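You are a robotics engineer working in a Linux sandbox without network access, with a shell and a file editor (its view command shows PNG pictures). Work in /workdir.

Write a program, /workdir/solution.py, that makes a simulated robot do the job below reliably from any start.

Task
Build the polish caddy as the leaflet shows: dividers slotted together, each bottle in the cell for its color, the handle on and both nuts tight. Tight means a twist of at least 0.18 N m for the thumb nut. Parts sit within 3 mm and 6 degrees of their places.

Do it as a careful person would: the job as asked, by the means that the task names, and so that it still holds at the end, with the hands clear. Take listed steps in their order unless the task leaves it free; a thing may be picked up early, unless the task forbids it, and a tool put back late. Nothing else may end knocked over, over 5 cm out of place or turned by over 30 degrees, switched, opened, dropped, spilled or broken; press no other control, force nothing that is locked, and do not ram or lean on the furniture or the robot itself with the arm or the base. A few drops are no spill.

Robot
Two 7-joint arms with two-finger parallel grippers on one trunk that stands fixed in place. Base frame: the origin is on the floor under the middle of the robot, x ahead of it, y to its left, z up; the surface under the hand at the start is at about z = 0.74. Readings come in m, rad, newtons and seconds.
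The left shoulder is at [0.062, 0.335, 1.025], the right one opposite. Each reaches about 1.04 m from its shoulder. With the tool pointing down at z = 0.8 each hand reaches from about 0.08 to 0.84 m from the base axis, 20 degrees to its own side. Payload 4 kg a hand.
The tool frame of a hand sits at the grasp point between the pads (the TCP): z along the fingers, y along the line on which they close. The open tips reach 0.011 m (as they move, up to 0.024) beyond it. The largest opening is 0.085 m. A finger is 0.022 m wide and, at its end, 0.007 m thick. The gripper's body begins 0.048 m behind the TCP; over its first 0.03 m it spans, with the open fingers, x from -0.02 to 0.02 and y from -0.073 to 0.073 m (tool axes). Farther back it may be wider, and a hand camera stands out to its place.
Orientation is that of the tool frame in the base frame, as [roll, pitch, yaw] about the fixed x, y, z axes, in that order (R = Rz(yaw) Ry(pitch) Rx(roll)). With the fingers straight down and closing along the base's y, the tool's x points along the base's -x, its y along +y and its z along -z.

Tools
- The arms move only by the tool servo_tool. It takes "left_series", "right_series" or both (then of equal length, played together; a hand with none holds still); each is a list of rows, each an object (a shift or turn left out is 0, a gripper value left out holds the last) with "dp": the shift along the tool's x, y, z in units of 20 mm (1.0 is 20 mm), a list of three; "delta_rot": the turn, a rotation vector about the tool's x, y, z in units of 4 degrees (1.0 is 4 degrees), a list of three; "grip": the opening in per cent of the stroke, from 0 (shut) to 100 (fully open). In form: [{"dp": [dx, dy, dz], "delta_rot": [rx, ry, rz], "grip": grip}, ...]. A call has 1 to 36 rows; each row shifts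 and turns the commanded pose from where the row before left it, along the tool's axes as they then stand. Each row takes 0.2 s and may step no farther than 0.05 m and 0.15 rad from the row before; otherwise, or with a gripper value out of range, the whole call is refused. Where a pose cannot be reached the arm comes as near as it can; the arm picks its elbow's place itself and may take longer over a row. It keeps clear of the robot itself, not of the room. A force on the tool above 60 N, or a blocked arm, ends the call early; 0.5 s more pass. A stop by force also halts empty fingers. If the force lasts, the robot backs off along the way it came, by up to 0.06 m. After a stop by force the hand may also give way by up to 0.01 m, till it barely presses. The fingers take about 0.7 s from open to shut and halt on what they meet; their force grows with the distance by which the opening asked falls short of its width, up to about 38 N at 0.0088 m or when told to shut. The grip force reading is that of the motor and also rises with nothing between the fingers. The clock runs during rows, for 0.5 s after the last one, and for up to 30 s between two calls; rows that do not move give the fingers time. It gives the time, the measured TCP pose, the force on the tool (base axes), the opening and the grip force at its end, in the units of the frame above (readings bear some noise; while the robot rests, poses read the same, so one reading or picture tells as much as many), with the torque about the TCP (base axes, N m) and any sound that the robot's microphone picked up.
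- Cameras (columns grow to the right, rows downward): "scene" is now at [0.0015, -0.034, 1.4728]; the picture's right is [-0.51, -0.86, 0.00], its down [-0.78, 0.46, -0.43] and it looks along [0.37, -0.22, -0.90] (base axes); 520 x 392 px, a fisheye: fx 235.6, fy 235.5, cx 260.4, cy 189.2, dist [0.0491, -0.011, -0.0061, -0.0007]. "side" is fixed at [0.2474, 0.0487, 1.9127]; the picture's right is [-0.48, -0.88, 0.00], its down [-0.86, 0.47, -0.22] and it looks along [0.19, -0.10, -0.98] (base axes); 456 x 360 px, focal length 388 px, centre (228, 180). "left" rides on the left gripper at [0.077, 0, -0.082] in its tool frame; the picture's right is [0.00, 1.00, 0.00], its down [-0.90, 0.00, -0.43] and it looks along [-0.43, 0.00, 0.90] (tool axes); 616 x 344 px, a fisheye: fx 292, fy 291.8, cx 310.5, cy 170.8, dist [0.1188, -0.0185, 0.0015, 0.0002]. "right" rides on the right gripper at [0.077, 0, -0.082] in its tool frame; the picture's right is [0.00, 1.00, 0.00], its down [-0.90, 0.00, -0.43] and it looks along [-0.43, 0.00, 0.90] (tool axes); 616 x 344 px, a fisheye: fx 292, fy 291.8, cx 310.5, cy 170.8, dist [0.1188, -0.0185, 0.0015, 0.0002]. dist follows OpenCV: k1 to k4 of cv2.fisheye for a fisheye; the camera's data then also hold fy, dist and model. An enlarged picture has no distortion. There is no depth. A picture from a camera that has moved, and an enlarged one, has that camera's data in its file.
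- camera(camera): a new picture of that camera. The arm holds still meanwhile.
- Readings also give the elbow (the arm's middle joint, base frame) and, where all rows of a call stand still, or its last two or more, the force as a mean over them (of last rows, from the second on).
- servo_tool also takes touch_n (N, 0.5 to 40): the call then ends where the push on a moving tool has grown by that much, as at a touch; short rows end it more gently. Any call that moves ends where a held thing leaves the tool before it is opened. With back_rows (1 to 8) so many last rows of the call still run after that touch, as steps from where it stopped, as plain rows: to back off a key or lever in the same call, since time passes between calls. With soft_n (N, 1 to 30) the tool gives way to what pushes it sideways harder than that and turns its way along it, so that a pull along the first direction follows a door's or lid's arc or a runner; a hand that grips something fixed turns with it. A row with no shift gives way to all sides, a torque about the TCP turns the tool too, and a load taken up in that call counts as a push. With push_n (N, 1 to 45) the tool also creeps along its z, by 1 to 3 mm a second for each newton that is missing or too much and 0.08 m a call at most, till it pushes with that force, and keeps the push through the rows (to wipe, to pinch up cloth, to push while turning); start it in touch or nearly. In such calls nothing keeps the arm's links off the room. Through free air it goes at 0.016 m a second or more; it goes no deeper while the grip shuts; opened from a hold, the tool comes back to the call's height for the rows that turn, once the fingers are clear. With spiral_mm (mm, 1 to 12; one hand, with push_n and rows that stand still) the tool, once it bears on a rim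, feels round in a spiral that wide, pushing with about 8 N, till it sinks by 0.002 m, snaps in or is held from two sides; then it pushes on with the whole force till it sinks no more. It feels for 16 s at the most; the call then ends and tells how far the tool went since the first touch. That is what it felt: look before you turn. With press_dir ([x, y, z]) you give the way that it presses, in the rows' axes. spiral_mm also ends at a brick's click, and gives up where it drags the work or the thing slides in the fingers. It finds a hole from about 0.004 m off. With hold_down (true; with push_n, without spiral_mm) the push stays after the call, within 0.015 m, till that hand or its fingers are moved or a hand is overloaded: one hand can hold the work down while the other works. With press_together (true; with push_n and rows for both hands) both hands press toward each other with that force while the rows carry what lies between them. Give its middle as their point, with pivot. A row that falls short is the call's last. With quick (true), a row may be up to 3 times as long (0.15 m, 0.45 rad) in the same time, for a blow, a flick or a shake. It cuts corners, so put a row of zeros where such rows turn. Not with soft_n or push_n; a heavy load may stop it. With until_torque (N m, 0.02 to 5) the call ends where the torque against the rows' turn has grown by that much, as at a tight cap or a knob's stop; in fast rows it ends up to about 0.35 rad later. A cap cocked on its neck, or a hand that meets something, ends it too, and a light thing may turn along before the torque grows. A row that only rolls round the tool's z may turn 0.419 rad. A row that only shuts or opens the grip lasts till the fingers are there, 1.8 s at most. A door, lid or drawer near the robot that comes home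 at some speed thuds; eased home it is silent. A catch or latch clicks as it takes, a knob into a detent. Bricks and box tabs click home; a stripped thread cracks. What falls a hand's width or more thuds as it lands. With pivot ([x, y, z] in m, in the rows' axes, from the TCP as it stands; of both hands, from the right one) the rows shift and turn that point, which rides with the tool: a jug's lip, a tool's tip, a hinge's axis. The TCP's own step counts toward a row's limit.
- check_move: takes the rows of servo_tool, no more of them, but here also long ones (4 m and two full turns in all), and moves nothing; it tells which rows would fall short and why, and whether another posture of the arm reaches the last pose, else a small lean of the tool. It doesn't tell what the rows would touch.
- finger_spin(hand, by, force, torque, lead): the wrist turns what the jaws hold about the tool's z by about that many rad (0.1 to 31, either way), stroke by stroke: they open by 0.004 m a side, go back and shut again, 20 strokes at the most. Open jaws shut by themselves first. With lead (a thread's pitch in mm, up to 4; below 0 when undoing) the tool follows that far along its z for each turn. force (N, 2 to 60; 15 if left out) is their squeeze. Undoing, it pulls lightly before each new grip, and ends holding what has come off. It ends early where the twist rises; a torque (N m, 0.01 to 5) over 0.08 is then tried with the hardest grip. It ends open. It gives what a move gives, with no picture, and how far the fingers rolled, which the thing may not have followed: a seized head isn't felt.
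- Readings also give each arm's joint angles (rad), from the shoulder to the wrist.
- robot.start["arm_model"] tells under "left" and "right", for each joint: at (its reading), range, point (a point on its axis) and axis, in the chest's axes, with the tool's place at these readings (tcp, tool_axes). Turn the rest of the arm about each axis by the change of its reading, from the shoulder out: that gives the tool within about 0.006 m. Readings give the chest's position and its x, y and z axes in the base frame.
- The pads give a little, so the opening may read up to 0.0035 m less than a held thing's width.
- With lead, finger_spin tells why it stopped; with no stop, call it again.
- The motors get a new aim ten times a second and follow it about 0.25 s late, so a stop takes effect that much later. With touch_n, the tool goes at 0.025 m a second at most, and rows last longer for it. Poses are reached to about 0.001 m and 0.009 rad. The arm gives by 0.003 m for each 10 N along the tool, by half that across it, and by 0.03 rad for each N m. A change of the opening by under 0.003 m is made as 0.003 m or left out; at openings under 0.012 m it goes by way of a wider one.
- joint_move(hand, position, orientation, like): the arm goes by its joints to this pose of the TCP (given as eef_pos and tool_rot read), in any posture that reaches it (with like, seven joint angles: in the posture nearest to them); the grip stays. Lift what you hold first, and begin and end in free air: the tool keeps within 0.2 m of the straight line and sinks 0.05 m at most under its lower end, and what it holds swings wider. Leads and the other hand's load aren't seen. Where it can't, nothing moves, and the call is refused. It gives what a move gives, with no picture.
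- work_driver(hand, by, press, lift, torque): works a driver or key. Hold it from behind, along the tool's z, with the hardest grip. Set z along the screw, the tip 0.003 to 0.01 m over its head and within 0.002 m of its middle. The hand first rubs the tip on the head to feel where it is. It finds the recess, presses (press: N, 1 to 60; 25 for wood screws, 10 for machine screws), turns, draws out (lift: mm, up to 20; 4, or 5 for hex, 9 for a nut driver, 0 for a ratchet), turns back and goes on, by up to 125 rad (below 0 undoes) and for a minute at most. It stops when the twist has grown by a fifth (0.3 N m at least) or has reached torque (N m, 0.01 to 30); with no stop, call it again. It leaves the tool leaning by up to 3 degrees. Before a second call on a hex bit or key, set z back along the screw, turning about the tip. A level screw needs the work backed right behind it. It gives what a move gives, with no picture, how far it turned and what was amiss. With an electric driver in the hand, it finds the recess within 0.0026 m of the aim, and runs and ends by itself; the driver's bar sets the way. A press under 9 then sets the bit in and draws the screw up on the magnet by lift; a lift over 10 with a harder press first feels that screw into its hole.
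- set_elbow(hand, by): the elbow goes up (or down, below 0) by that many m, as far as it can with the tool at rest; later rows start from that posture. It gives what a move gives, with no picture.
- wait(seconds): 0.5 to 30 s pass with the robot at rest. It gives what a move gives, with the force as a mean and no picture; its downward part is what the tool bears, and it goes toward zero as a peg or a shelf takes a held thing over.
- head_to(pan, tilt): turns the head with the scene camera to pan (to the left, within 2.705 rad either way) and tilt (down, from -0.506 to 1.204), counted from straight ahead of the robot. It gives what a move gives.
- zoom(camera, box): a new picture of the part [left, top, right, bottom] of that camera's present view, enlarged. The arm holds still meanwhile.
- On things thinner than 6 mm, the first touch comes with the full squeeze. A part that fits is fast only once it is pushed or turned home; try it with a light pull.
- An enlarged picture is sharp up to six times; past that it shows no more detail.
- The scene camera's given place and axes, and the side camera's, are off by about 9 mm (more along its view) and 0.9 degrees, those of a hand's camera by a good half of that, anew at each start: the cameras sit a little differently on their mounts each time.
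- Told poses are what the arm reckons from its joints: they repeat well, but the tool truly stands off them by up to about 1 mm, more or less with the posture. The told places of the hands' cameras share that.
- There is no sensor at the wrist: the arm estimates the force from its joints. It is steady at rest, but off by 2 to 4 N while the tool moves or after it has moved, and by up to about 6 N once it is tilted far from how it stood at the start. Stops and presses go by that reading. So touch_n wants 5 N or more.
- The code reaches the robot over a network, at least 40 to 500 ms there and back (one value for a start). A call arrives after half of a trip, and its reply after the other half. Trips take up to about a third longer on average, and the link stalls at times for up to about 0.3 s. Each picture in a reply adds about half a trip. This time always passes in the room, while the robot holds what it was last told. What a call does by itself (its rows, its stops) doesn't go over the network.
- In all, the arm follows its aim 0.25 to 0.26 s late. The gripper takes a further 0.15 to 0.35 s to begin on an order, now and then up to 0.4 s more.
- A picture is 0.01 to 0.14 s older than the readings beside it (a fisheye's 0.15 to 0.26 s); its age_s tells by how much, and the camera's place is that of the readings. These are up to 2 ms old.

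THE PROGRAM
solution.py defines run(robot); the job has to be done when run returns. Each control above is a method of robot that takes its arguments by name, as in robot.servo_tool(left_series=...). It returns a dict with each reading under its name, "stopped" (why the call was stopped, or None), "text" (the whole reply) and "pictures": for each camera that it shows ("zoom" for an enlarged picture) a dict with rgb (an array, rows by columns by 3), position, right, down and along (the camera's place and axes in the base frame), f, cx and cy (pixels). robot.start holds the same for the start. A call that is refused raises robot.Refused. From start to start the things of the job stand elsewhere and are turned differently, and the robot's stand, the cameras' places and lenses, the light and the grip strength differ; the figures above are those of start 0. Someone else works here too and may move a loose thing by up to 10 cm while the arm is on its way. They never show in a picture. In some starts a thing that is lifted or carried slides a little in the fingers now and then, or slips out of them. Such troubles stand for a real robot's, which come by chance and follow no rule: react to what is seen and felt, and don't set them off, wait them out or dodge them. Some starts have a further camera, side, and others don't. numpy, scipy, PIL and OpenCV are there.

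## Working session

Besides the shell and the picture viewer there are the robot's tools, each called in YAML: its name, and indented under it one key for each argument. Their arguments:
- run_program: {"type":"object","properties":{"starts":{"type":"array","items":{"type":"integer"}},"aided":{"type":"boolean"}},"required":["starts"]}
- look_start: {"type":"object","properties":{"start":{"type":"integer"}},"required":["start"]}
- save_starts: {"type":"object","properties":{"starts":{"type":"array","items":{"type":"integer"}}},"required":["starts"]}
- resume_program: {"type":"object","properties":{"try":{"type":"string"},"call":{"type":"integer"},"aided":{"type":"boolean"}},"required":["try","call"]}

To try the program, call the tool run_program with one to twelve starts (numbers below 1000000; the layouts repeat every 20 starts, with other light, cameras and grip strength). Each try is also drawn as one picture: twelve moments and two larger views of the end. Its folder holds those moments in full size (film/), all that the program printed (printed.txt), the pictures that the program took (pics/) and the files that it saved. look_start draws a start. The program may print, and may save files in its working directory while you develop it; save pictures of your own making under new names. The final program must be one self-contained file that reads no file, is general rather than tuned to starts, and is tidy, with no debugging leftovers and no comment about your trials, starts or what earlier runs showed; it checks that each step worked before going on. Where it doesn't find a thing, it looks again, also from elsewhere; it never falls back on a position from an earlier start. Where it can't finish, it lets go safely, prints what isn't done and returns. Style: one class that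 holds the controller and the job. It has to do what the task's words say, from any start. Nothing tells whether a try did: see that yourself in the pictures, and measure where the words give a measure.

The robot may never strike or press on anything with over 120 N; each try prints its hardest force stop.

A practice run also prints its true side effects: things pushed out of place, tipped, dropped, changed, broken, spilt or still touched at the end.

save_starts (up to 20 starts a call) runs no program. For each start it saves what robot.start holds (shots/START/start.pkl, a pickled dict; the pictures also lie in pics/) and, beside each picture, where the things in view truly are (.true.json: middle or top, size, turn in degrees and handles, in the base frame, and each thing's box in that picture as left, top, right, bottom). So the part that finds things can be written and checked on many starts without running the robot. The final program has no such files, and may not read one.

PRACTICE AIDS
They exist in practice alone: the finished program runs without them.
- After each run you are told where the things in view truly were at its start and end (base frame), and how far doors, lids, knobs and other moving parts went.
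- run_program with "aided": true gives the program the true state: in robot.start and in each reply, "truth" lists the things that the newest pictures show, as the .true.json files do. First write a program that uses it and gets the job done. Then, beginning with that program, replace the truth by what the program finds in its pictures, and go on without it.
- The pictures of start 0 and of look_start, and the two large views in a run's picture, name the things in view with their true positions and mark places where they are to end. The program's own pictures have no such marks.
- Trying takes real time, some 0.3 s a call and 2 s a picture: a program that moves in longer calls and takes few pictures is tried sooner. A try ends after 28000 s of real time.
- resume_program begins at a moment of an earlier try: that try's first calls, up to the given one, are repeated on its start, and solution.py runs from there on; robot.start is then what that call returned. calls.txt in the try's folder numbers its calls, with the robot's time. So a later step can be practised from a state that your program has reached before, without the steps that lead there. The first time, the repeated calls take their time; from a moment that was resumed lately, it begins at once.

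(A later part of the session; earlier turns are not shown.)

```bash
cd /workdir; cat src/e_find.py src/f_survey.py src/g_plan.py
```

```text
    # ---- Finding things on the table ----

    def balance(self, view):
        """Notes where a picture could show the table, and its tints as under even, white light."""
        uv = np.stack(np.meshgrid(*map(np.arange, view.rgb.shape[1::-1])), 2)
        rays = np.dstack([(uv - view.centre) / view.f, np.ones(uv.shape[:2])]) @ view.pose[:3, :3].T
        spots = view.pose[:2, 3] + rays[..., :2] * (TABLE - view.pose[2, 3]) / np.minimum(rays[..., 2:], -1e-3)
        view.spots = np.dstack([spots, np.full(spots.shape[:2], TABLE)])
        view.ground = ((spots > (GRID_X[0] - 0.04, GRID_Y[0])) & (spots < (GRID_X[-1], GRID_Y[-1]))).all(2)
        middle = np.clip((spots - (0.55, -0.1)) / (0.35, 0.65), -1, 1)
        uv = uv[5::10, 5::10].reshape(-1, 2)
        bare = self.nearest(view, uv, self.solids(view, list(self.things.values()) + view.arms))[0] < 0
        bare &= (np.abs(middle[uv[:, 1], uv[:, 0]]) < 1).all(1)
        u, v = uv[bare if bare.sum() > 40 else slice(None)].T
        rgb = cv2.GaussianBlur(view.rgb, (0, 0), 0.8) + 1.0
        rgb *= 140 / np.median(rgb[v, u], axis=0)
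        terms = np.dstack([np.ones(rgb.shape[:2]), middle, middle ** 2, middle.prod(2)])
        light, slope = np.log(rgb[v, u] / 140), np.zeros(6)
        for _ in range(6):
            weighted = terms[v, u].T / (1 + (((light.T - terms[v, u] @ slope) / 0.1) ** 2).mean(0)) ** 2
            slope = np.linalg.solve(weighted @ terms[v, u] + 3 * np.eye(6), weighted @ light.mean(1))
        view.tints = np.float32(self.tint(rgb / np.exp(np.clip(terms @ slope, -0.3, 0.3))[..., None]))

    def likeness(self, view, stuff):
        """For each pixel, how much it looks like this material and unlike the table."""
        if not view.likenesses:
            self.balance(view)
        if stuff not in view.likenesses:
            rivals = ["table"] + ["walnut"] * (stuff in ("red", "orange", "brass"))
            own, *rivals = ((view.tints - self.tint(np.array(COLOURS[name], float))) ** 2 for name in [stuff] + rivals)
            nearer = np.min([(rival - own) @ np.array([0.12, 0.08, 0.03]) ** -2 for rival in rivals], axis=0)
            alike = np.float32(np.exp(-0.5 * own @ np.array([0.35, 0.16, 0.16]) ** -2) * (0.5 + 0.5 * np.tanh(nearer / 4)))
            view.likenesses[stuff] = cv2.morphologyEx(alike, cv2.MORPH_CLOSE, np.ones((31, 31))) if stuff == "paper" else alike
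        return view.likenesses[stuff]

    def evidence(self, view, stuff, others):
        """The likeness to a material where the table could be seen in the picture, and a mask of those pixels."""
        covered = np.zeros(view.rgb.shape[:2], np.uint8)
        for solid in self.solids(view, others + view.arms):
            if solid.depth.min() > 0.01:
                cv2.fillConvexPoly(covered, cv2.convexHull(np.int32(solid.uv)), 1)
        likeness = self.likeness(view, stuff)
        clear = np.float32(np.pad((view.ground * (1 - widen(covered, 1)))[1:-1, 1:-1], 1))
        return np.dstack([likeness * clear, clear])

    def peaks(self, views, evidence, clouds, hull, postures, free):
        """Poses on the table at which the points of each material meet its colour in the pictures."""
        pad, layers, found = 64, {}, []

        def layer(stuff, level):
            """The mean likeness in all views over the grid at one height."""
            if (stuff, level) not in layers:
                grid = np.stack(np.broadcast_arrays(GRID_X[:, None], GRID_Y, TABLE + level * CELL), 2)
                total = sum(self.sample(image, self.pixels(view, grid)[0]) for view, image in zip(views, evidence[stuff]))
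                layers[stuff, level] = np.pad(total[..., 0] / np.maximum(total[..., 1], 1), pad, "edge")
            return layers[stuff, level]

        def agreement(stuff, marks):
            marks = marks[::len(marks) // 64 + 1] + (pad, pad, 0)
            return sum(layer(stuff, level)[i:i + len(GRID_X), j:j + len(GRID_Y)] for i, j, level in marks) / len(marks)

        for posture in postures:
            marks = {stuff: np.round(place(posture, points) / CELL).astype(int) for stuff, points in clouds.items()}
            hidden = np.zeros((2 * pad, 2 * pad), np.uint8)  # the table under and behind the thing
            cv2.fillConvexPoly(hidden, cv2.convexHull(np.int32(place(posture, hull) @ [[0, 1], [1, 0], [0, 0.7]] / CELL + pad)), 1)
            around = np.pad(np.argwhere(widen(hidden, 5) > widen(hidden, 2)) - pad, ((0, 0), (0, 1)))
            scores = [np.maximum(agreement(stuff, points) - 1.5 * agreement(stuff, around), 0) for stuff, points in marks.items()]
            score = free * np.prod(scores, axis=0) ** (1 / len(scores))
            tops = np.argwhere((score >= cv2.dilate(score, np.ones((7, 7)))) & (score > 0.06))
            found += [(score[i, j], pose((GRID_X[i], GRID_Y[j], TABLE)) @ posture) for i, j in tops]
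        return [frame for _, frame in sorted(found, key=lambda entry: -entry[0])[:80]]

    def contrast(self, views, evidence, clouds, hull, frame):
        """How much more the pictures show the thing's colours inside its outline than round it."""
        inside, outside = np.zeros((2, len(clouds), 2))
        for k, view in enumerate(views):
            uv, depth = self.pixels(view, place(frame, hull))
            if depth.min() > 0.03:
                gap = 7 * MM * view.f / depth.mean() * np.array([(np.cos(a), np.sin(a)) for a in np.arange(8) * np.pi / 4])
                ring = cv2.convexHull(np.float32(uv[:, None] + gap).reshape(-1, 2))[:, 0]
                marks = np.r_[0, np.cumsum(np.linalg.norm(np.roll(ring, -1, 0) - ring, axis=1))]
                ring = np.stack([np.interp(np.linspace(0, marks[-1], 64), marks[:-1], u, period=marks[-1]) for u in ring.T], 1)
                for j, (stuff, points) in enumerate(clouds.items()):
                    inside[j] += self.sample(evidence[stuff][k], self.pixels(view, place(frame, points))[0][None])[0].mean(0)
                    outside[j] += self.sample(evidence[stuff][k], ring[None])[0].mean(0)
        return np.mean(inside[:, 0] / np.maximum(inside[:, 1], 0.8) - 2 * outside[:, 0] / np.maximum(outside[:, 1], 0.1))

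    def assembly(self, thing):
        """A thing as one body with the parts that sit on it."""
        riders = [moved(part.pieces, part.offset) for part in self.parts if part.on is thing]
        return Record(pieces=sum(riders, thing.pieces), pose=thing.pose, play=play((20, 20, 0), (0, 0, 8)))

    def others(self, *things):
        return [other for other in self.things.values() if not any(other is thing or other.on is thing for thing in things)]

    def note(self, thing, frame):
        """Notes where a thing stands, and with it the parts that sit on it."""
        thing.pose, self.things[thing.name] = frame, thing
        for part in self.parts:
            if part.on is thing:
                self.note(part, frame @ part.offset)

    def settle(self, views, thing, frame, reach):
        """The thing's assembly, fitted to the pictures from this pose on; it slides and turns on the table only."""
        level = flat(frame)
        trial = self.assembly(thing)
        trial.pieces, trial.pose = moved(trial.pieces, np.linalg.inv(level) @ frame), level
        self.fit([Record(**vars(view)) for view in views], [trial], self.others(thing), np.geomspace(reach, 1.5 * MM, 5))
        trial.pose = trial.pose @ np.linalg.inv(level) @ frame
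        return trial

    def locate(self, views, thing):
        """Searches the table for a thing, upright or fallen; tells whether it is there."""
        return any(self.scan(views, thing, postures) for postures in (thing.postures, thing.fallen) if postures)

    def scan(self, views, thing, postures):
        """Notes a thing where it fits the pictures best in one of these postures; tells whether it does anywhere."""
        others, pieces = self.others(thing), self.assembly(thing).pieces
        clouds = samples(pieces, 200, 0.08)
        hull, evidence = corners(pieces), {stuff: [self.evidence(view, stuff, others) for view in views] for stuff in clouds}
        contrast = partial(self.contrast, views, evidence, clouds, hull)
        frames = self.peaks(views, evidence, clouds, hull, postures, relief(others, GRID_X, GRID_Y) < MM)
        tried, merit, best = [], 0.1, None
        for frame in sorted(frames, key=contrast, reverse=True)[:8]:
            frame = climb(contrast, frame, np.abs(hull).max())
            if merit < 0.3 and all(np.abs(place(frame - other, hull)).max() > 0.008 for other in tried):
                tried.append(frame)
                trial = self.settle(views, thing, frame, 14 * MM)
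                colour = max(contrast(trial.pose), 0.2 * (trial.seen > 600))  # a long outline speaks for itself
                if (value := colour * trial.match * min(trial.seen / 40, 1)) > merit and trial.match > 0.45:
                    merit, best = value, trial
        if best:
            self.note(thing, best.pose)
        return best is not None

    def confirm(self, views, thing, reach, least):
        """Tells whether a thing still stands about where it was, and notes its place anew."""
        trial = self.settle(views, thing, thing.pose, reach)
        if there := trial.seen > 20 and trial.match > least:
            self.note(thing, trial.pose)
        return there

    # ---- Getting to know the table ----

    def visit(self, hand, point, side, tilt, distance):
        """Takes a hand to a vantage, kept above everything."""
        tool = self.vantage(hand, point, side, tilt, distance)
        room = self.headroom(self.skyline(), place(tool, hand_cloud(STROKE)))
        self.travel(hand, self.within_reach(hand, lifted(tool, max(0.01 - room, 0))))

    def portrait(self, name, thing, margin=0.02):
        return self.look(name, place(thing.pose, corners(self.assembly(thing).pieces)), margin)

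    def overview(self):
        """Pictures of the whole table, with both hands out of the way."""
        for hand in HANDS:
            self.rest(hand)
        return ([self.look("scene", (0.54, y, TABLE), 0.36) for y in (0.28, -0.1, -0.48)]
                + [self.look(hand, (0.56, y, TABLE), 0.45) for hand, y in zip(HANDS, (0.05, -0.15))])

    def search(self, views, thing):
        """Finds a thing in these pictures, or else in further ones from over the table."""
        if self.locate(views, thing):
            return
        self.things = {other.name: other for other in self.others(thing)}
        for hand, x, y in (("right", 0.42, -0.5), ("right", 0.68, -0.3), ("right", 0.42, -0.15),
                           ("left", 0.42, 0.2), ("left", 0.68, 0.05)):
            point = np.array([x, y, TABLE])
            self.visit(hand, point, bearing(point - self.shoulders[hand]) + 100 * DEG * np.sign(y), 20 * DEG, 0.42)
            view = self.look(hand, point, 0.3)
            self.rest(hand)
            if self.locate([view], thing):
                return
        raise RuntimeError(f"the {thing.name} is not to be found")

    def calibrate(self):
        """Finds how the cameras sit on their mounts, from pictures of the base; gives those pictures."""
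        views, mounts = [], {name: Record(pose=pose(), play=play(6, 0.6)) for name in HANDS}
        middle = place(self.base.pose, (0, 0, 0.02))
        for hand in HANDS:
            for side, tilt, distance in ((-80, 25, 0.27), (0, 40, 0.34), (80, 25, 0.36)):
                self.visit(hand, middle, bearing(middle - self.shoulders[hand]) + side * DEG, tilt * DEG, distance)
                views.append(self.portrait(hand, self.base, 0.03))
            self.rest(hand)
            views.append(self.portrait(hand, self.base, 0.03))
        scene, in_scene, base = self.portrait("scene", self.base, 0.04), self.assembly(self.base), self.assembly(self.base)
        scene.play = play(9, 0.9)
        self.fit([scene], [in_scene], [], np.geomspace(14 * MM, MM, 7))
        if in_scene.match < 0.5:
            return None
        self.locate(views[1::4] + views[2::4], self.base)
        base.pose = max((self.base.pose @ turn for turn in spins(2)), key=lambda frame: frame[:3, 0] @ in_scene.pose[:3, 0])
        for view in views:
            view.mount, view.play = mounts[view.name], play(0.5, 0.09)
        self.fit(views, [base], [], np.array([16, 10, 6, 3, 1.5, 0.8]) * MM, mounts.values())
        if min(self.settle([view], self.base, base.pose, 1.5 * MM).match for view in views) < 0.4:
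            return None
        self.note(self.base, base.pose)
        scene.pose = base.pose @ np.linalg.inv(in_scene.pose) @ scene.pose
        self.mounts["scene"] = np.linalg.inv(camera_pose(self.lenses["scene"])) @ scene.pose
        for hand in HANDS:
            self.mounts[hand] = self.mounts[hand] @ mounts[hand].pose
        return views + [scene]

    def lettering(self, view, frame):
        """How much fine print a picture shows on the base's front, if the base stands so; None without a clear sight."""
        face = place(frame, np.stack(np.broadcast_arrays(np.arange(-24, 24, 0.5), -47.5, np.arange(3.5, 11, 0.5)[:, None]), 2) * MM)
        uv, depth = self.pixels(view, face)
        sight = view.pose[:3, 3] - face.mean((0, 1))
        if -frame[:3, 1] @ sight / (sight @ sight) * view.f * MM < 0.5 or (uv < 0).any() or (uv > view.rgb.shape[1::-1]).any():
            return None
        if (self.nearest(view, uv.reshape(-1, 2), self.solids(view, self.others(self.base) + view.arms))[1] < depth.ravel()).mean() > 0.02:
            return None
        level = np.log(self.sample(view.rgb, uv).mean(2) + 12)
        return (level - gaussian_filter1d(level, 5, axis=1))[:, 16:-16].std(0).mean()

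    def face_front(self, views):
        """Turns the base's frame so that its FRONT print is at -y."""
        frames = [self.base.pose @ turn for turn in spins(2)]
        for hand, side in ((None, 0), ("left", 130), ("right", -130), ("left", 45), ("right", -45)):
            if hand:
                self.visit(hand, self.base.pose[:3, 3], side * DEG, 45 * DEG, 0.3)
                views = [self.portrait(hand, self.base)]
                self.rest(hand)
            marks = [[mark for view in views if (mark := self.lettering(view, frame)) is not None] for frame in frames]
            votes = [np.median(seen) - 0.06 if seen else 0 for seen in marks]
            if abs(votes[0] - votes[1]) > 0.025:
                self.note(self.base, frames[np.argmax(votes)])
                self.base.postures = spins(30, np.pi, bearing(self.base.pose[:3, 0]) - np.pi / 2)
                return
        raise RuntimeError("the front of the base cannot be made out")

    def survey(self):
        for hand in HANDS:
            self.rest(hand)
        self.call("head_to", pan=-0.15, tilt=1.0)
        self.call("wait", seconds=0.5)
        self.lenses["scene"] = self.call("camera", camera="scene")["pictures"]["scene"]
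        for _ in range(3):
            views = self.overview()[:3]
            for thing in (self.leaflet, self.base):
                self.search(views, thing)
            if portraits := self.calibrate():
                break
        else:
            raise RuntimeError("the cameras do not agree on where the base is")
        views = self.overview()
        loose = sorted((part for part in self.parts if not part.on), key=lambda part: part.name == "white bottle")
        for thing in [self.leaflet, self.strip, self.rack] + loose:
            self.search(views, thing)
        self.face_front(portraits)
        racks = [self.portrait(name, self.rack) for name in ("scene", "left")]
        same, turned = (self.settle(racks, self.rack, self.rack.pose @ turn, 4 * MM) for turn in spins(2))
        self.note(self.rack, (turned if turned.match > same.match + 0.08 else same).pose)
        self.rack.postures = spins(30, np.pi, bearing(self.rack.pose[:3, 0]) - np.pi / 2)
        first, second = self.parts[-2:]
        if (first.pose - second.pose)[:3, 3] @ self.base.pose[:3, 0] < 0:
            first.pose, second.pose = second.pose, first.pose

    def refresh(self, wanted):
        """Looks whether anything has been moved; the wanted thing has to be found."""
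        views = self.overview()
        carried = [grip.part for grip in self.held.values()]
        standing = [thing for thing in self.others(self.leaflet, *carried) if not thing.on]
        for thing in [thing for thing in standing if not self.confirm(views, thing, 5 * MM, 0.45)]:
            if thing is wanted or thing is self.base:
                self.search(views, thing)
            else:
                self.locate(views, thing)

    # ---- Choosing hands and grasps ----

    def opening(self, part):
        """How wide the fingers come for a part."""
        return part.width + 8 * MM if part.on is self.base else part.opening

    def effort(self, hand, tool, maps, width):
        """How awkward a tool pose is; infinite where the hand cannot get."""
        lean, twist = np.linalg.norm(attitude(tool)[1]), abs(self.twist(hand, tool))
        if lean > 56 * DEG or twist > 165 * DEG or not (self.reaches(hand, tool) and self.reaches(hand, lifted(tool, 0.1))):
            return np.inf
        points = place(tool, hand_cloud(round(width, 3)))
        room = max((margin for margin, heights in zip(MARGINS, maps) if self.headroom(heights, points) > 0), default=0)
        stretch = np.linalg.norm(self.outward(hand, tool)) / (UPPER_ARM + FOREARM)
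        return (lean / 0.4) ** 2 + (twist / 2.2) ** 4 + 3 * stretch ** 20 + 16 / room if room else np.inf

    def options(self, part, frame, maps, width, sweep=(pose(),)):
        """For each hand and grasp, the least effort to be at a part in this pose, and the symmetry that gives it."""
        found = {}
        for hand in HANDS:
            for k, hold in enumerate(part.grasps):
                efforts = [max(self.effort(hand, frame @ turn @ swept @ hold, maps, width) for swept in sweep)
                           for turn in part.symmetries]
                found[hand, k] = min(efforts), part.symmetries[np.argmin(efforts)]
        return found

    @staticmethod
    def pair(part, takes, puts):
        """The hand and grasp that suit both ends of a carry best."""
        key = min(takes, key=lambda key: takes[key][0] + puts[key][0])
        return Record(hand=key[0], grasp=part.grasps[key[1]], effort=takes[key][0] + puts[key][0],
                      take=takes[key][1], put=puts[key][1], stop=None)

    def free_spots(self, part, maps):
        """Upright poses for a part on the bare table, nearest to it first."""
        room = int(np.abs(corners(part.pieces)[:, :2]).max() / MM) + 45
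        taken = widen(maps[0][::5, ::5], room // 5)
        spots = [(x, y, TABLE) for x in np.arange(0.34, 0.7, 0.04) for y in np.arange(-0.5, 0.35, 0.04)
                 if not taken[int((x - MAP_X[0]) / MM / 5), int((y - MAP_Y[0]) / MM / 5)]]
        return [pose(spot) for spot in sorted(spots, key=lambda spot: np.linalg.norm(spot - part.pose[:3, 3]))]

    def plan(self, part):
        """How to carry a part to its place; or to a stop on the table, where no one grasp will do."""
        maps = self.terrain(part, MARGINS)
        takes = {(hand, k): (0, pose()) for hand, grip in self.held.items() for k, hold in enumerate(part.grasps) if hold is grip.grasp}
        takes = takes or self.options(part, part.pose, maps, self.opening(part))
        puts = self.options(part, self.base.pose @ part.goal, maps, part.width + 8 * MM, part.sweep)
        best = self.pair(part, takes, puts)
        if best.effort > 30 and part.kind in ("bottle", "nut"):
            spots = self.free_spots(part, maps)
            for spot in spots[::len(spots) // 20 + 1]:
                stops = self.options(part, spot, maps, part.opening)
                plan = self.pair(part, takes, stops)
                plan.stop, plan.effort = spot, plan.effort + self.pair(part, stops, puts).effort + 10
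                best = min(best, plan, key=lambda plan: plan.effort)
        if best.effort == np.inf:
            raise RuntimeError(f"no hand can take the {part.name} to its place")
        return best
```

```bash
cd /workdir; cat src/h_job.py src/z_run.py dev.py
```

```text
    # ---- Carrying parts ----

    def feels(self, hand, part):
        """Tells whether the fingers stand as far apart as this part is wide."""
        return abs(self.state[hand + "_width"] - part.width) < min(0.5 * part.width, 3.5 * MM)

    def lose(self, hand):
        """A part has left the fingers; if it was over its old seat or its new one, it is first looked for there."""
        grip = self.held.pop(hand)
        for carrier, offset in ((grip.carrier, grip.part.offset), (self.base, grip.part.goal)):
            if carrier and np.linalg.norm((carrier.pose @ offset - grip.part.pose)[:2, 3]) < 0.015:
                self.attach(grip.part, carrier, offset)

    def attach(self, part, carrier, offset):
        part.on, part.offset = carrier, offset
        self.note(part, carrier.pose @ offset)

    def withdraw(self, hand):
        """Opens the fingers a little and rises clear."""
        self.held.pop(hand, None)
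        self.grip(hand, self.state[hand + "_width"] + 9 * MM)
        self.move(hand, self.within_reach(hand, lifted(self.tool(hand), 0.06)), 0.012)

    def lower(self, hand, goal):
        """Goes down to a pose until something is felt; gives the height that is left."""
        for _ in range(3):
            before, load = self.tool(hand)[2, 3], hand in self.held
            if (self.move(hand, goal, 0.005, touch_n=7) or before - self.tool(hand)[2, 3] < 1.5 * MM
                    or load != (hand in self.held)):
                break
        return self.tool(hand)[2, 3] - goal[2, 3]

    def approach(self, part, plan):
        """Brings the open fingers round a part, looking at it on the way down; tells whether they got there."""
        hand, carrier, planned = plan.hand, part.on or part, part.pose

        def tool(height):
            return lifted(part.pose @ plan.take @ plan.grasp, height)

        self.grip(hand, self.opening(part))
        if not self.travel(hand, tool(0.08)):
            return False
        for height, reach in ((0.04, 10 * MM), (0, 4 * MM)):
            view = self.portrait(hand, carrier, 0.03)
            view.play = play(0.5, 0.05)
            found = self.confirm([view], carrier, reach, 0.35) or self.locate([view], carrier)
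            if not found or np.abs(part.pose - planned)[:3, 3].max() > 0.012:
                return False
            if self.lower(hand, tool(height)) > 2 * MM:
                self.move(hand, lifted(self.tool(hand), 0.05))
                return False
        return True

    def pick(self, part, plan):
        """Takes a part and lifts it; tells whether the hand has it."""
        hand, carrier = plan.hand, part.on
        if not self.approach(part, plan):
            return False
        self.grip(hand, 0)
        if not self.feels(hand, part):
            part.on, part.missed = None if part.missed else carrier, True
            self.withdraw(hand)
            return False
        part.on, part.missed = None, False
        self.held[hand] = Record(part=part, grasp=plan.grasp, hold=np.linalg.inv(plan.grasp), carrier=carrier,
                                 origin=part.pose @ plan.take)
        self.move(hand, lifted(self.tool(hand), 0.03), 0.006)
        return hand in self.held

    def watch(self, hand, part):
        """Pictures of a part and its place on the base from all three cameras; this hand's sets the frame."""
        hull = corners(part.pieces)
        points = np.vstack([place(part.pose, hull), place(self.base.pose @ part.goal, hull)])
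        views = [self.look(name, points, 0.045 if name == hand else 0.07) for name in sorted(self.mounts, key=hand.__eq__)]
        views[-1].play, views[-1].weight = play(0.05, 0.01), 6
        return views

    def gauge(self, hand, part, reach):
        """Fits a part and the base to new pictures; gives the base's pose as this hand sees it."""
        views = self.watch(hand, part)
        base = Record(pieces=self.base.pieces, pose=self.base.pose, play=play((5, 5, 1), (0.2, 0.2, 2)))
        pivot, give = (self.tool(hand) @ pose((0, 0, 0.013)), part.give) if hand in self.held else (part.pose, play((2, 2, 4), 2))
        offset = np.linalg.inv(pivot) @ part.pose
        body = Record(pieces=moved(part.pieces, offset), pose=pivot, play=give)
        self.fit(views, [base, body], [thing for thing in self.others(part) if thing is not self.base],
                 np.geomspace(reach, 0.8 * MM, 5))
        if base.match < 0.4 or body.match < 0.3 or body.seen < 15:
            return None
        self.note(self.base, flat(base.pose))
        part.pose = body.pose @ offset
        if hand in self.held:
            self.held[hand].hold = np.linalg.inv(self.tool(hand)) @ part.pose
        return base.pose

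    def insert(self, hand, part, goal, aim):
        """Lines the held part up over its goal on the base and lets it down; tells whether it went in."""
        def tool(height):
            return lifted(base @ goal, height) @ np.linalg.inv(grip.hold) @ pose(aim)

        def ease(height, slack):
            """Down in short steps, each of which takes out what the last one missed."""
            for step in (5 * MM,) + (2.5 * MM, 0) * 4:
                if self.lower(hand, tool(height + step)) > 1.5 * MM or hand not in self.held:
                    return False
                if np.abs(between(tool(height), self.tool(hand))[:2]).max() < slack and not step:
                    break
            return True

        grip = self.held[hand]
        for height, reach, slack in ((0.009, 12 * MM, np.inf), (0.0015, 3 * MM, 0.5 * part.clearance)):
            if (base := self.gauge(hand, part, reach)) is None or hand not in self.held or not ease(part.depth + height, slack):
                return False
        if part.kind == "divider":  # one that catches with an end turns in the fingers, which is not felt
            self.lower(hand, tool(part.depth - 4 * MM))
            if (base := self.gauge(hand, part, 3 * MM)) is None or hand not in self.held:
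                return False
            miss = between(base @ goal, part.pose)
            if np.abs(miss[3:]).max() > 1.2 * DEG or miss[2] > part.depth - 2 * MM:
                return False
        height = part.landing - 5 * MM + self.lower(hand, tool(part.landing - 5 * MM))
        if part.kind == "nut" and height > part.depth - 2 * MM:  # the stud's tip tells how high it is in the fingers
            grip.hold = np.linalg.inv(self.tool(hand)) @ lifted(part.pose, part.depth - height)
        return hand in self.held and height < part.landing + 4 * MM

    def seat(self, part, plan):
        """Takes the held part to its place on the base; tells whether it got there."""
        hand, goal = plan.hand, part.goal @ plan.put
        for _ in range(3):
            hover = lifted(self.base.pose @ goal, part.depth + 0.04) @ np.linalg.inv(self.held[hand].hold)
            if np.linalg.norm((hover - self.tool(hand))[:2, 3]) > 0.02:
                there = self.travel(hand, hover)
            else:
                there = self.move(hand, lifted(self.tool(hand), hover[2, 3] - self.tool(hand)[2, 3]), 0.01)
            aim = np.r_[next(plan.aims), 0] * part.clearance - (0.2 * MM, 0, 0)
            if there and hand in self.held and self.insert(hand, part, goal, aim):
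                del self.held[hand]
                self.attach(part, self.base, lifted(part.goal, part.landing))
                part.threaded = part.kind == "nut"
            if not (there and hand in self.held):
                break
        return part.on is self.base

    def sits(self, hand, part):
        """Looks whether a part is in its place, and notes where it is."""
        base = self.gauge(hand, part, 5 * MM)
        if base is None:
            part.on = part.on if part.threaded else None
            return False
        offset = np.linalg.inv(base) @ part.pose
        self.attach(part, self.base, part.offset if part.threaded else offset)
        miss = between(part.goal, offset)
        return np.hypot(*miss[:2]) < 3.5 * MM and miss[2] < 3 * MM and offset[2, 2] > np.cos(3 * DEG)

    def set_down(self, hand, frame):
        """Stands the held part on the table or its carrier."""
        grip = self.held[hand]
        if self.travel(hand, lifted(frame, 0.03) @ np.linalg.inv(grip.hold)) and hand in self.held:
            self.lower(hand, lifted(frame, -0.006) @ np.linalg.inv(grip.hold))
            self.withdraw(hand)
            self.note(grip.part, frame)

    # ---- Tightening a nut ----

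    def screw(self, part, plan):
        """Runs the nut between the fingers down its stud stroke by stroke; tells whether it ends tight.

        When the nut stops, the pads ride up on its knurl, which shows in their opening. The twist
        is then read against the arm's reading with the fingers open.
        """
        def nut(turn=0.0):
            return self.base.pose @ part.offset @ plan.put @ pose(turn=(0, 0, turn))

        def arc(start, end):
            turns = np.linspace(start, end, int(abs(end - start) / 0.135) + 2)
            return [lifted(nut(turn) @ hold, lead * (turn - first)) for turn in turns]

        def stroke(ends):
            """Gives the angle at which it ended, and the twist if the pads rode up."""
            widths, torques = [self.grip(hand, 0)], []
            for start, end in zip([first, *ends], ends):
                origin, *path = arc(start, end)
                if not (self.feels(hand, part) and self.follow(hand, path, origin=origin)):
                    return None, None
                widths.append(self.state[hand + "_width"])
                torques.append(self.state[hand + "_ft_torque"][2])
                if stuck := len(ends) > 1 and widths[-1] - min(widths) > 0.45 * MM:
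                    break
            self.grip(hand, loose)
            return end, max(torques) - self.state[hand + "_ft_torque"][2] if stuck else None

        def room(way):
            turns = way * np.arange(0, 61, 5) * DEG
            free = takewhile(lambda turn: self.effort(hand, nut(turn) @ plan.grasp, maps, loose) < np.inf, turns)
            return way * max([20 * DEG, *np.abs(list(free))])

        hand, maps = plan.hand, self.terrain(part, MARGINS[1:2])
        lead, loose, twists = THREAD / (2 * np.pi), part.width + 8 * MM, []
        hold, first, last = np.linalg.inv(nut()) @ self.tool(hand), room(1), room(-1)
        for count in range(int((part.landing + 3 * MM) / lead / min(first - last, 60 * DEG))):
            height = (part.offset - part.goal)[2, 3]
            near = height < 1.6 * MM
            if not self.follow(hand, arc(wrap(attitude(self.tool(hand))[0] - attitude(nut() @ hold)[0]), first)[1:]):
                return False
            end, twist = stroke(np.arange(first, max(last, first - 60 * DEG), -5 * DEG) - 5 * DEG if near else [last])
            if end is None:
                return False
            hold = plan.grasp
            self.attach(part, self.base, lifted(part.goal, max(height - lead * (first - end), 0)))
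            if (near or count % 5 == 0) and not self.confirm(self.watch(hand, part), self.base, 12 * MM, 0.35):
                return False
            twists += [] if twist is None else [twist]
            if len(twists) >= 2 and max(twists) > TIGHT:
                return True
        return False

    # ---- The job ----

    def install(self, part):
        aims = cycle(AIMS)
        for _ in range(8):
            self.refresh(part.on or part)
            plan = self.plan(part)
            plan.aims = aims
            if part.threaded:  # lifting it would lift the base
                plan.take = plan.put
                there = self.approach(part, plan)
            elif plan.hand not in self.held and not self.pick(part, plan):
                there = False
            elif plan.stop is None:
                there = self.seat(part, plan)
            else:
                there = self.set_down(plan.hand, plan.stop @ plan.put)
            if there:
                fast = part.threaded and self.screw(part, plan) or part.kind != "nut"
                self.withdraw(plan.hand)
                part.done = self.sits(plan.hand, part) and fast
            if part.done:
                return
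        raise RuntimeError(f"the {part.name} does not go into its place")

    def build(self):
        try:
            self.survey()
            for part in self.parts:
                self.install(part)
        except (RuntimeError, self.robot.Refused) as trouble:
            print(f"Stopped: {trouble}.")
        for hand in HANDS:
            if hand in self.held:
                self.set_down(hand, self.held[hand].origin)
            self.rest(hand)
        left = [part.name for part in self.parts if not part.done]
        print(f"Not done: {', '.join(left)}." if left else "The caddy is built.")


def run(robot):
    CaddyBuilder(robot).build()

import pickle, time, traceback
LOG=open('log.txt','a'); np.set_printoptions(precision=2,suppress=True,linewidth=220)
def log(*a): print(*a,file=LOG,flush=True)
def mm(v): v=np.array(v,float); return np.r_[v[:3]/MM,v[3:]/DEG].round(2)
def tilt(f): return np.degrees(np.arccos(min(f[2,2],1)))
def where(f): return f'({f[0,3]*1e3:.1f},{f[1,3]*1e3:.1f},{(f[2,3]-TABLE)*1e3:.1f},{bearing(f[:3,0])/DEG:.1f})'
class Dev(CaddyBuilder):
    known=[]; surveyed=False; n=0; calls=0; last=None; pics=0
    def call(self,control,**a):
        r=super().call(control,**a); self.calls+=1
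        h='left' if 'left_series' in a else 'right'
        if r.get('stopped') or r.get('sound') or 'until_torque' in a:
            log(f'     #{self.calls} t{r["time_s"]:.0f} {h} z{(r[h+"_eef_pos"][2]-TABLE)*1e3:.1f} hd{attitude(self.tool(h))[0]/DEG:.0f} w{r[h+"_width"]*1e3:.1f} F{r[h+"_ft_force"]} T{r[h+"_ft_torque"]}',str(r.get('stopped'))[:150],r.get('sound') or '')
        for t in r.get('truth') or []:
            x=np.array(t['centre'])
            if not any(n==t['name'] and np.abs(x-y).max()<0.004 for n,y in self.known) and not any(np.linalg.norm(self.tool(h)[:3,3]-x)<0.11 for h in self.held):
                self.known.append((t['name'],x))
                if self.surveyed: log('   TRUTH',self.calls,t['name'],t['centre'],t['yaw'],t['tilt'])
        if control=='joint_move': log('   joint_move',a['hand'])
        return r
    def shot(self,tag,views,things,raw=False):
        ims=[]
        for v in views:
            im=np.ascontiguousarray(v.rgb[:,:,::-1]).copy()
            for t in things:
                for p in t.pieces:
                    uv,d=self.pixels(v,place(t.pose,p.points))
                    if d.min()>0.01 and np.abs(uv).max()<5e3: cv2.polylines(im,[np.round(cv2.convexHull(uv.astype(np.float32))*16).astype(np.int32)],True,(0,255,0),1,cv2.LINE_AA,4)
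            ims.append(cv2.resize(im,(520,520),interpolation=cv2.INTER_AREA))
        self.n+=1; cv2.imwrite(f'{self.n:03d}_{tag}.jpg',np.hstack(ims)); return self.n
    def fit(self,views,things,scenery,reaches,mounts=(),keen=False):
        before=[Record(**{k:x for k,x in vars(v).items() if k not in('tints','likenesses','ground','spots')}) for v in views],[Record(**vars(t)) for t in things],[Record(pieces=t.pieces,pose=t.pose,name=t.name) for t in scenery],reaches
        r=super().fit(views,things,scenery,reaches,mounts,keen); self.last=views,things,before; return r
    def dump(self,n): pickle.dump(self.last[2],open(f'{n:03d}.pkl','wb'))
    def gauge(self,hand,part,reach):
        p0=part.pose; r=super().gauge(hand,part,reach); views,(base,body),before=self.last
        n=self.shot('gauge_'+part.name.replace(' ','_'),views,[base,body]); self.dump(n)
        g=min((base.pose@part.goal@s for s in part.symmetries),key=lambda f:-f[:3,0]@part.pose[:3,0])
        log(f'  [{n}] #{self.calls} gauge {"ok" if r is not None else "FAIL"} base {base.match:.2f}/{base.seen:.0f} {mm(between(before[1][0].pose,base.pose))[[0,1,2,5]]} body {body.match:.2f}/{body.seen:.0f} {mm(between(before[1][1].pose,body.pose))} rel {mm(between(g,part.pose))}')
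        return r
    def confirm(self,views,thing,reach,least):
        p0=thing.pose; r=super().confirm(views,thing,reach,least); t=self.last[1][0]
        if len(views)<4 or not r:
            n=self.shot('confirm_'+thing.name.replace(' ','_'),self.last[0],[t]); self.dump(n)
            log(f'  [{n}] #{self.calls} confirm {thing.name} {r} {t.match:.2f}/{t.seen:.0f} moved {mm(between(p0,thing.pose))[[0,1,5]]}')
        return r
    def locate(self,views,thing):
        r=super().locate(views,thing); log('  locate',thing.name,r,where(thing.pose)+f' tilt {tilt(thing.pose):.0f}' if r else ''); return r
    def calibrate(self):
        m=dict(self.mounts); r=super().calibrate(); log('calibrate',r is not None,where(self.base.pose),*[mm(between(m[k],self.mounts[k])) for k in m]); return r
    def lettering(self,view,frame):
        r=super().lettering(view,frame)
        if r is not None: log(f'  lettering {view.name} {bearing(frame[:3,0])/DEG:.0f} {r:.3f}')
        return r
    def survey(self):
        super().survey(); self.surveyed=True; self.save(); log('SURVEY',self.state['time_s'],where(self.base.pose),where(self.rack.pose))
    def overview(self):
        self.views=super().overview(); return self.views
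    def refresh(self,wanted):
        super().refresh(wanted); self.shot('over',self.views,list(self.things.values()))
    def plan(self,part):
        p=super().plan(part); log(f'PLAN #{self.calls} t{self.state["time_s"]:.0f} {part.name} at {where(part.pose)} {p.hand} lean {np.linalg.norm(attitude(p.grasp)[1])/DEG:.0f} effort {p.effort:.1f}','' if p.stop is None else 'stop '+where(p.stop)); return p
    def pick(self,part,plan):
        r=super().pick(part,plan); log(f'  #{self.calls} pick',r,self.state[plan.hand+'_width']); return r
    def travel(self,hand,goal):
        r=super().travel(hand,goal); e=mm(between(goal,self.tool(hand)))
        if not r or np.abs(e[:3]).max()>3 or np.abs(e[3:]).max()>1.5: log('  TRAVEL',hand,r,e,np.degrees(self.state[hand+'_joint angles']).round())
        return r
    def lower(self,hand,goal):
        r=super().lower(hand,goal)
        if hand in self.held and VERBOSE: log('      lower',mm(between(goal,self.tool(hand))))
        return r
    def insert(self,hand,part,goal,aim):
        r=super().insert(hand,part,goal,aim); log(f'  #{self.calls} insert',r,f'height {(part.pose-self.base.pose@goal)[2,3]*1e3:.1f}'); return r
    def sits(self,hand,part):
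        r=super().sits(hand,part); log('  sits',r); return r
    trace=None
    def screw(self,part,plan):
        self.trace=[]; self.nut=part; r=super().screw(part,plan); self.trace=None; log('  screw',r); return r
    def follow(self,hand,*a,**k):
        r=super().follow(hand,*a,**k)
        if self.trace is not None: self.trace.append((self.state[hand+'_width'],self.state[hand+'_ft_torque'][2],self.state[hand+'_gripper_force']))
        return r
    def grip(self,hand,width):
        r=super().grip(hand,width)
        if self.trace is not None:
            if width==0: self.trace=[(r,0,0)]
            elif len(self.trace)>2:
                T=np.array(self.trace); log(f'   stroke counted {(self.nut.offset-self.nut.goal)[2,3]*1e3:.2f} grip {T[-1,2]:.0f} w',''.join(str(int(round((w-T[:,0].min())/0.0003))) for w in T[:,0]),f'twist {T[1:,1].max()-self.state[hand+"_ft_torque"][2]:.2f}')
        return r
    def lose(self,hand):
        p=self.held[hand].part; at=where(p.pose); super().lose(hand); log(f'  #{self.calls} LOST',p.name,at,p.on and p.on.name); self.save()
    def save(self):
        keep={k:v for k,v in vars(self).items() if k in('base','rack','strip','leaflet','parts','things','mounts','shoulders','senses','calls')}
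        keep['lenses']={k:{**v,'rgb':np.zeros((v['rgb'].shape[0],v['rgb'].shape[1],0),np.uint8)} for k,v in self.lenses.items()}
        pickle.dump(keep,open(f'state_{self.calls}.pkl','wb'))
    def rest(self,hand):
        q=np.degrees(self.state[hand+'_joint angles']).round(); n=self.calls; super().rest(hand)
        if self.calls>n and abs(q[2])>25: log('   rest',hand,q,np.degrees(self.state[hand+'_joint angles']).round())
VERBOSE=True
def run(robot):
    c=Dev(robot); t0=time.time()
    try: c.build()
    except Exception: log(traceback.format_exc()); print(traceback.format_exc()[-400:])
    log('END',c.state['time_s'],c.calls,time.time()-t0,[p.name for p in c.parts if not p.done])
```

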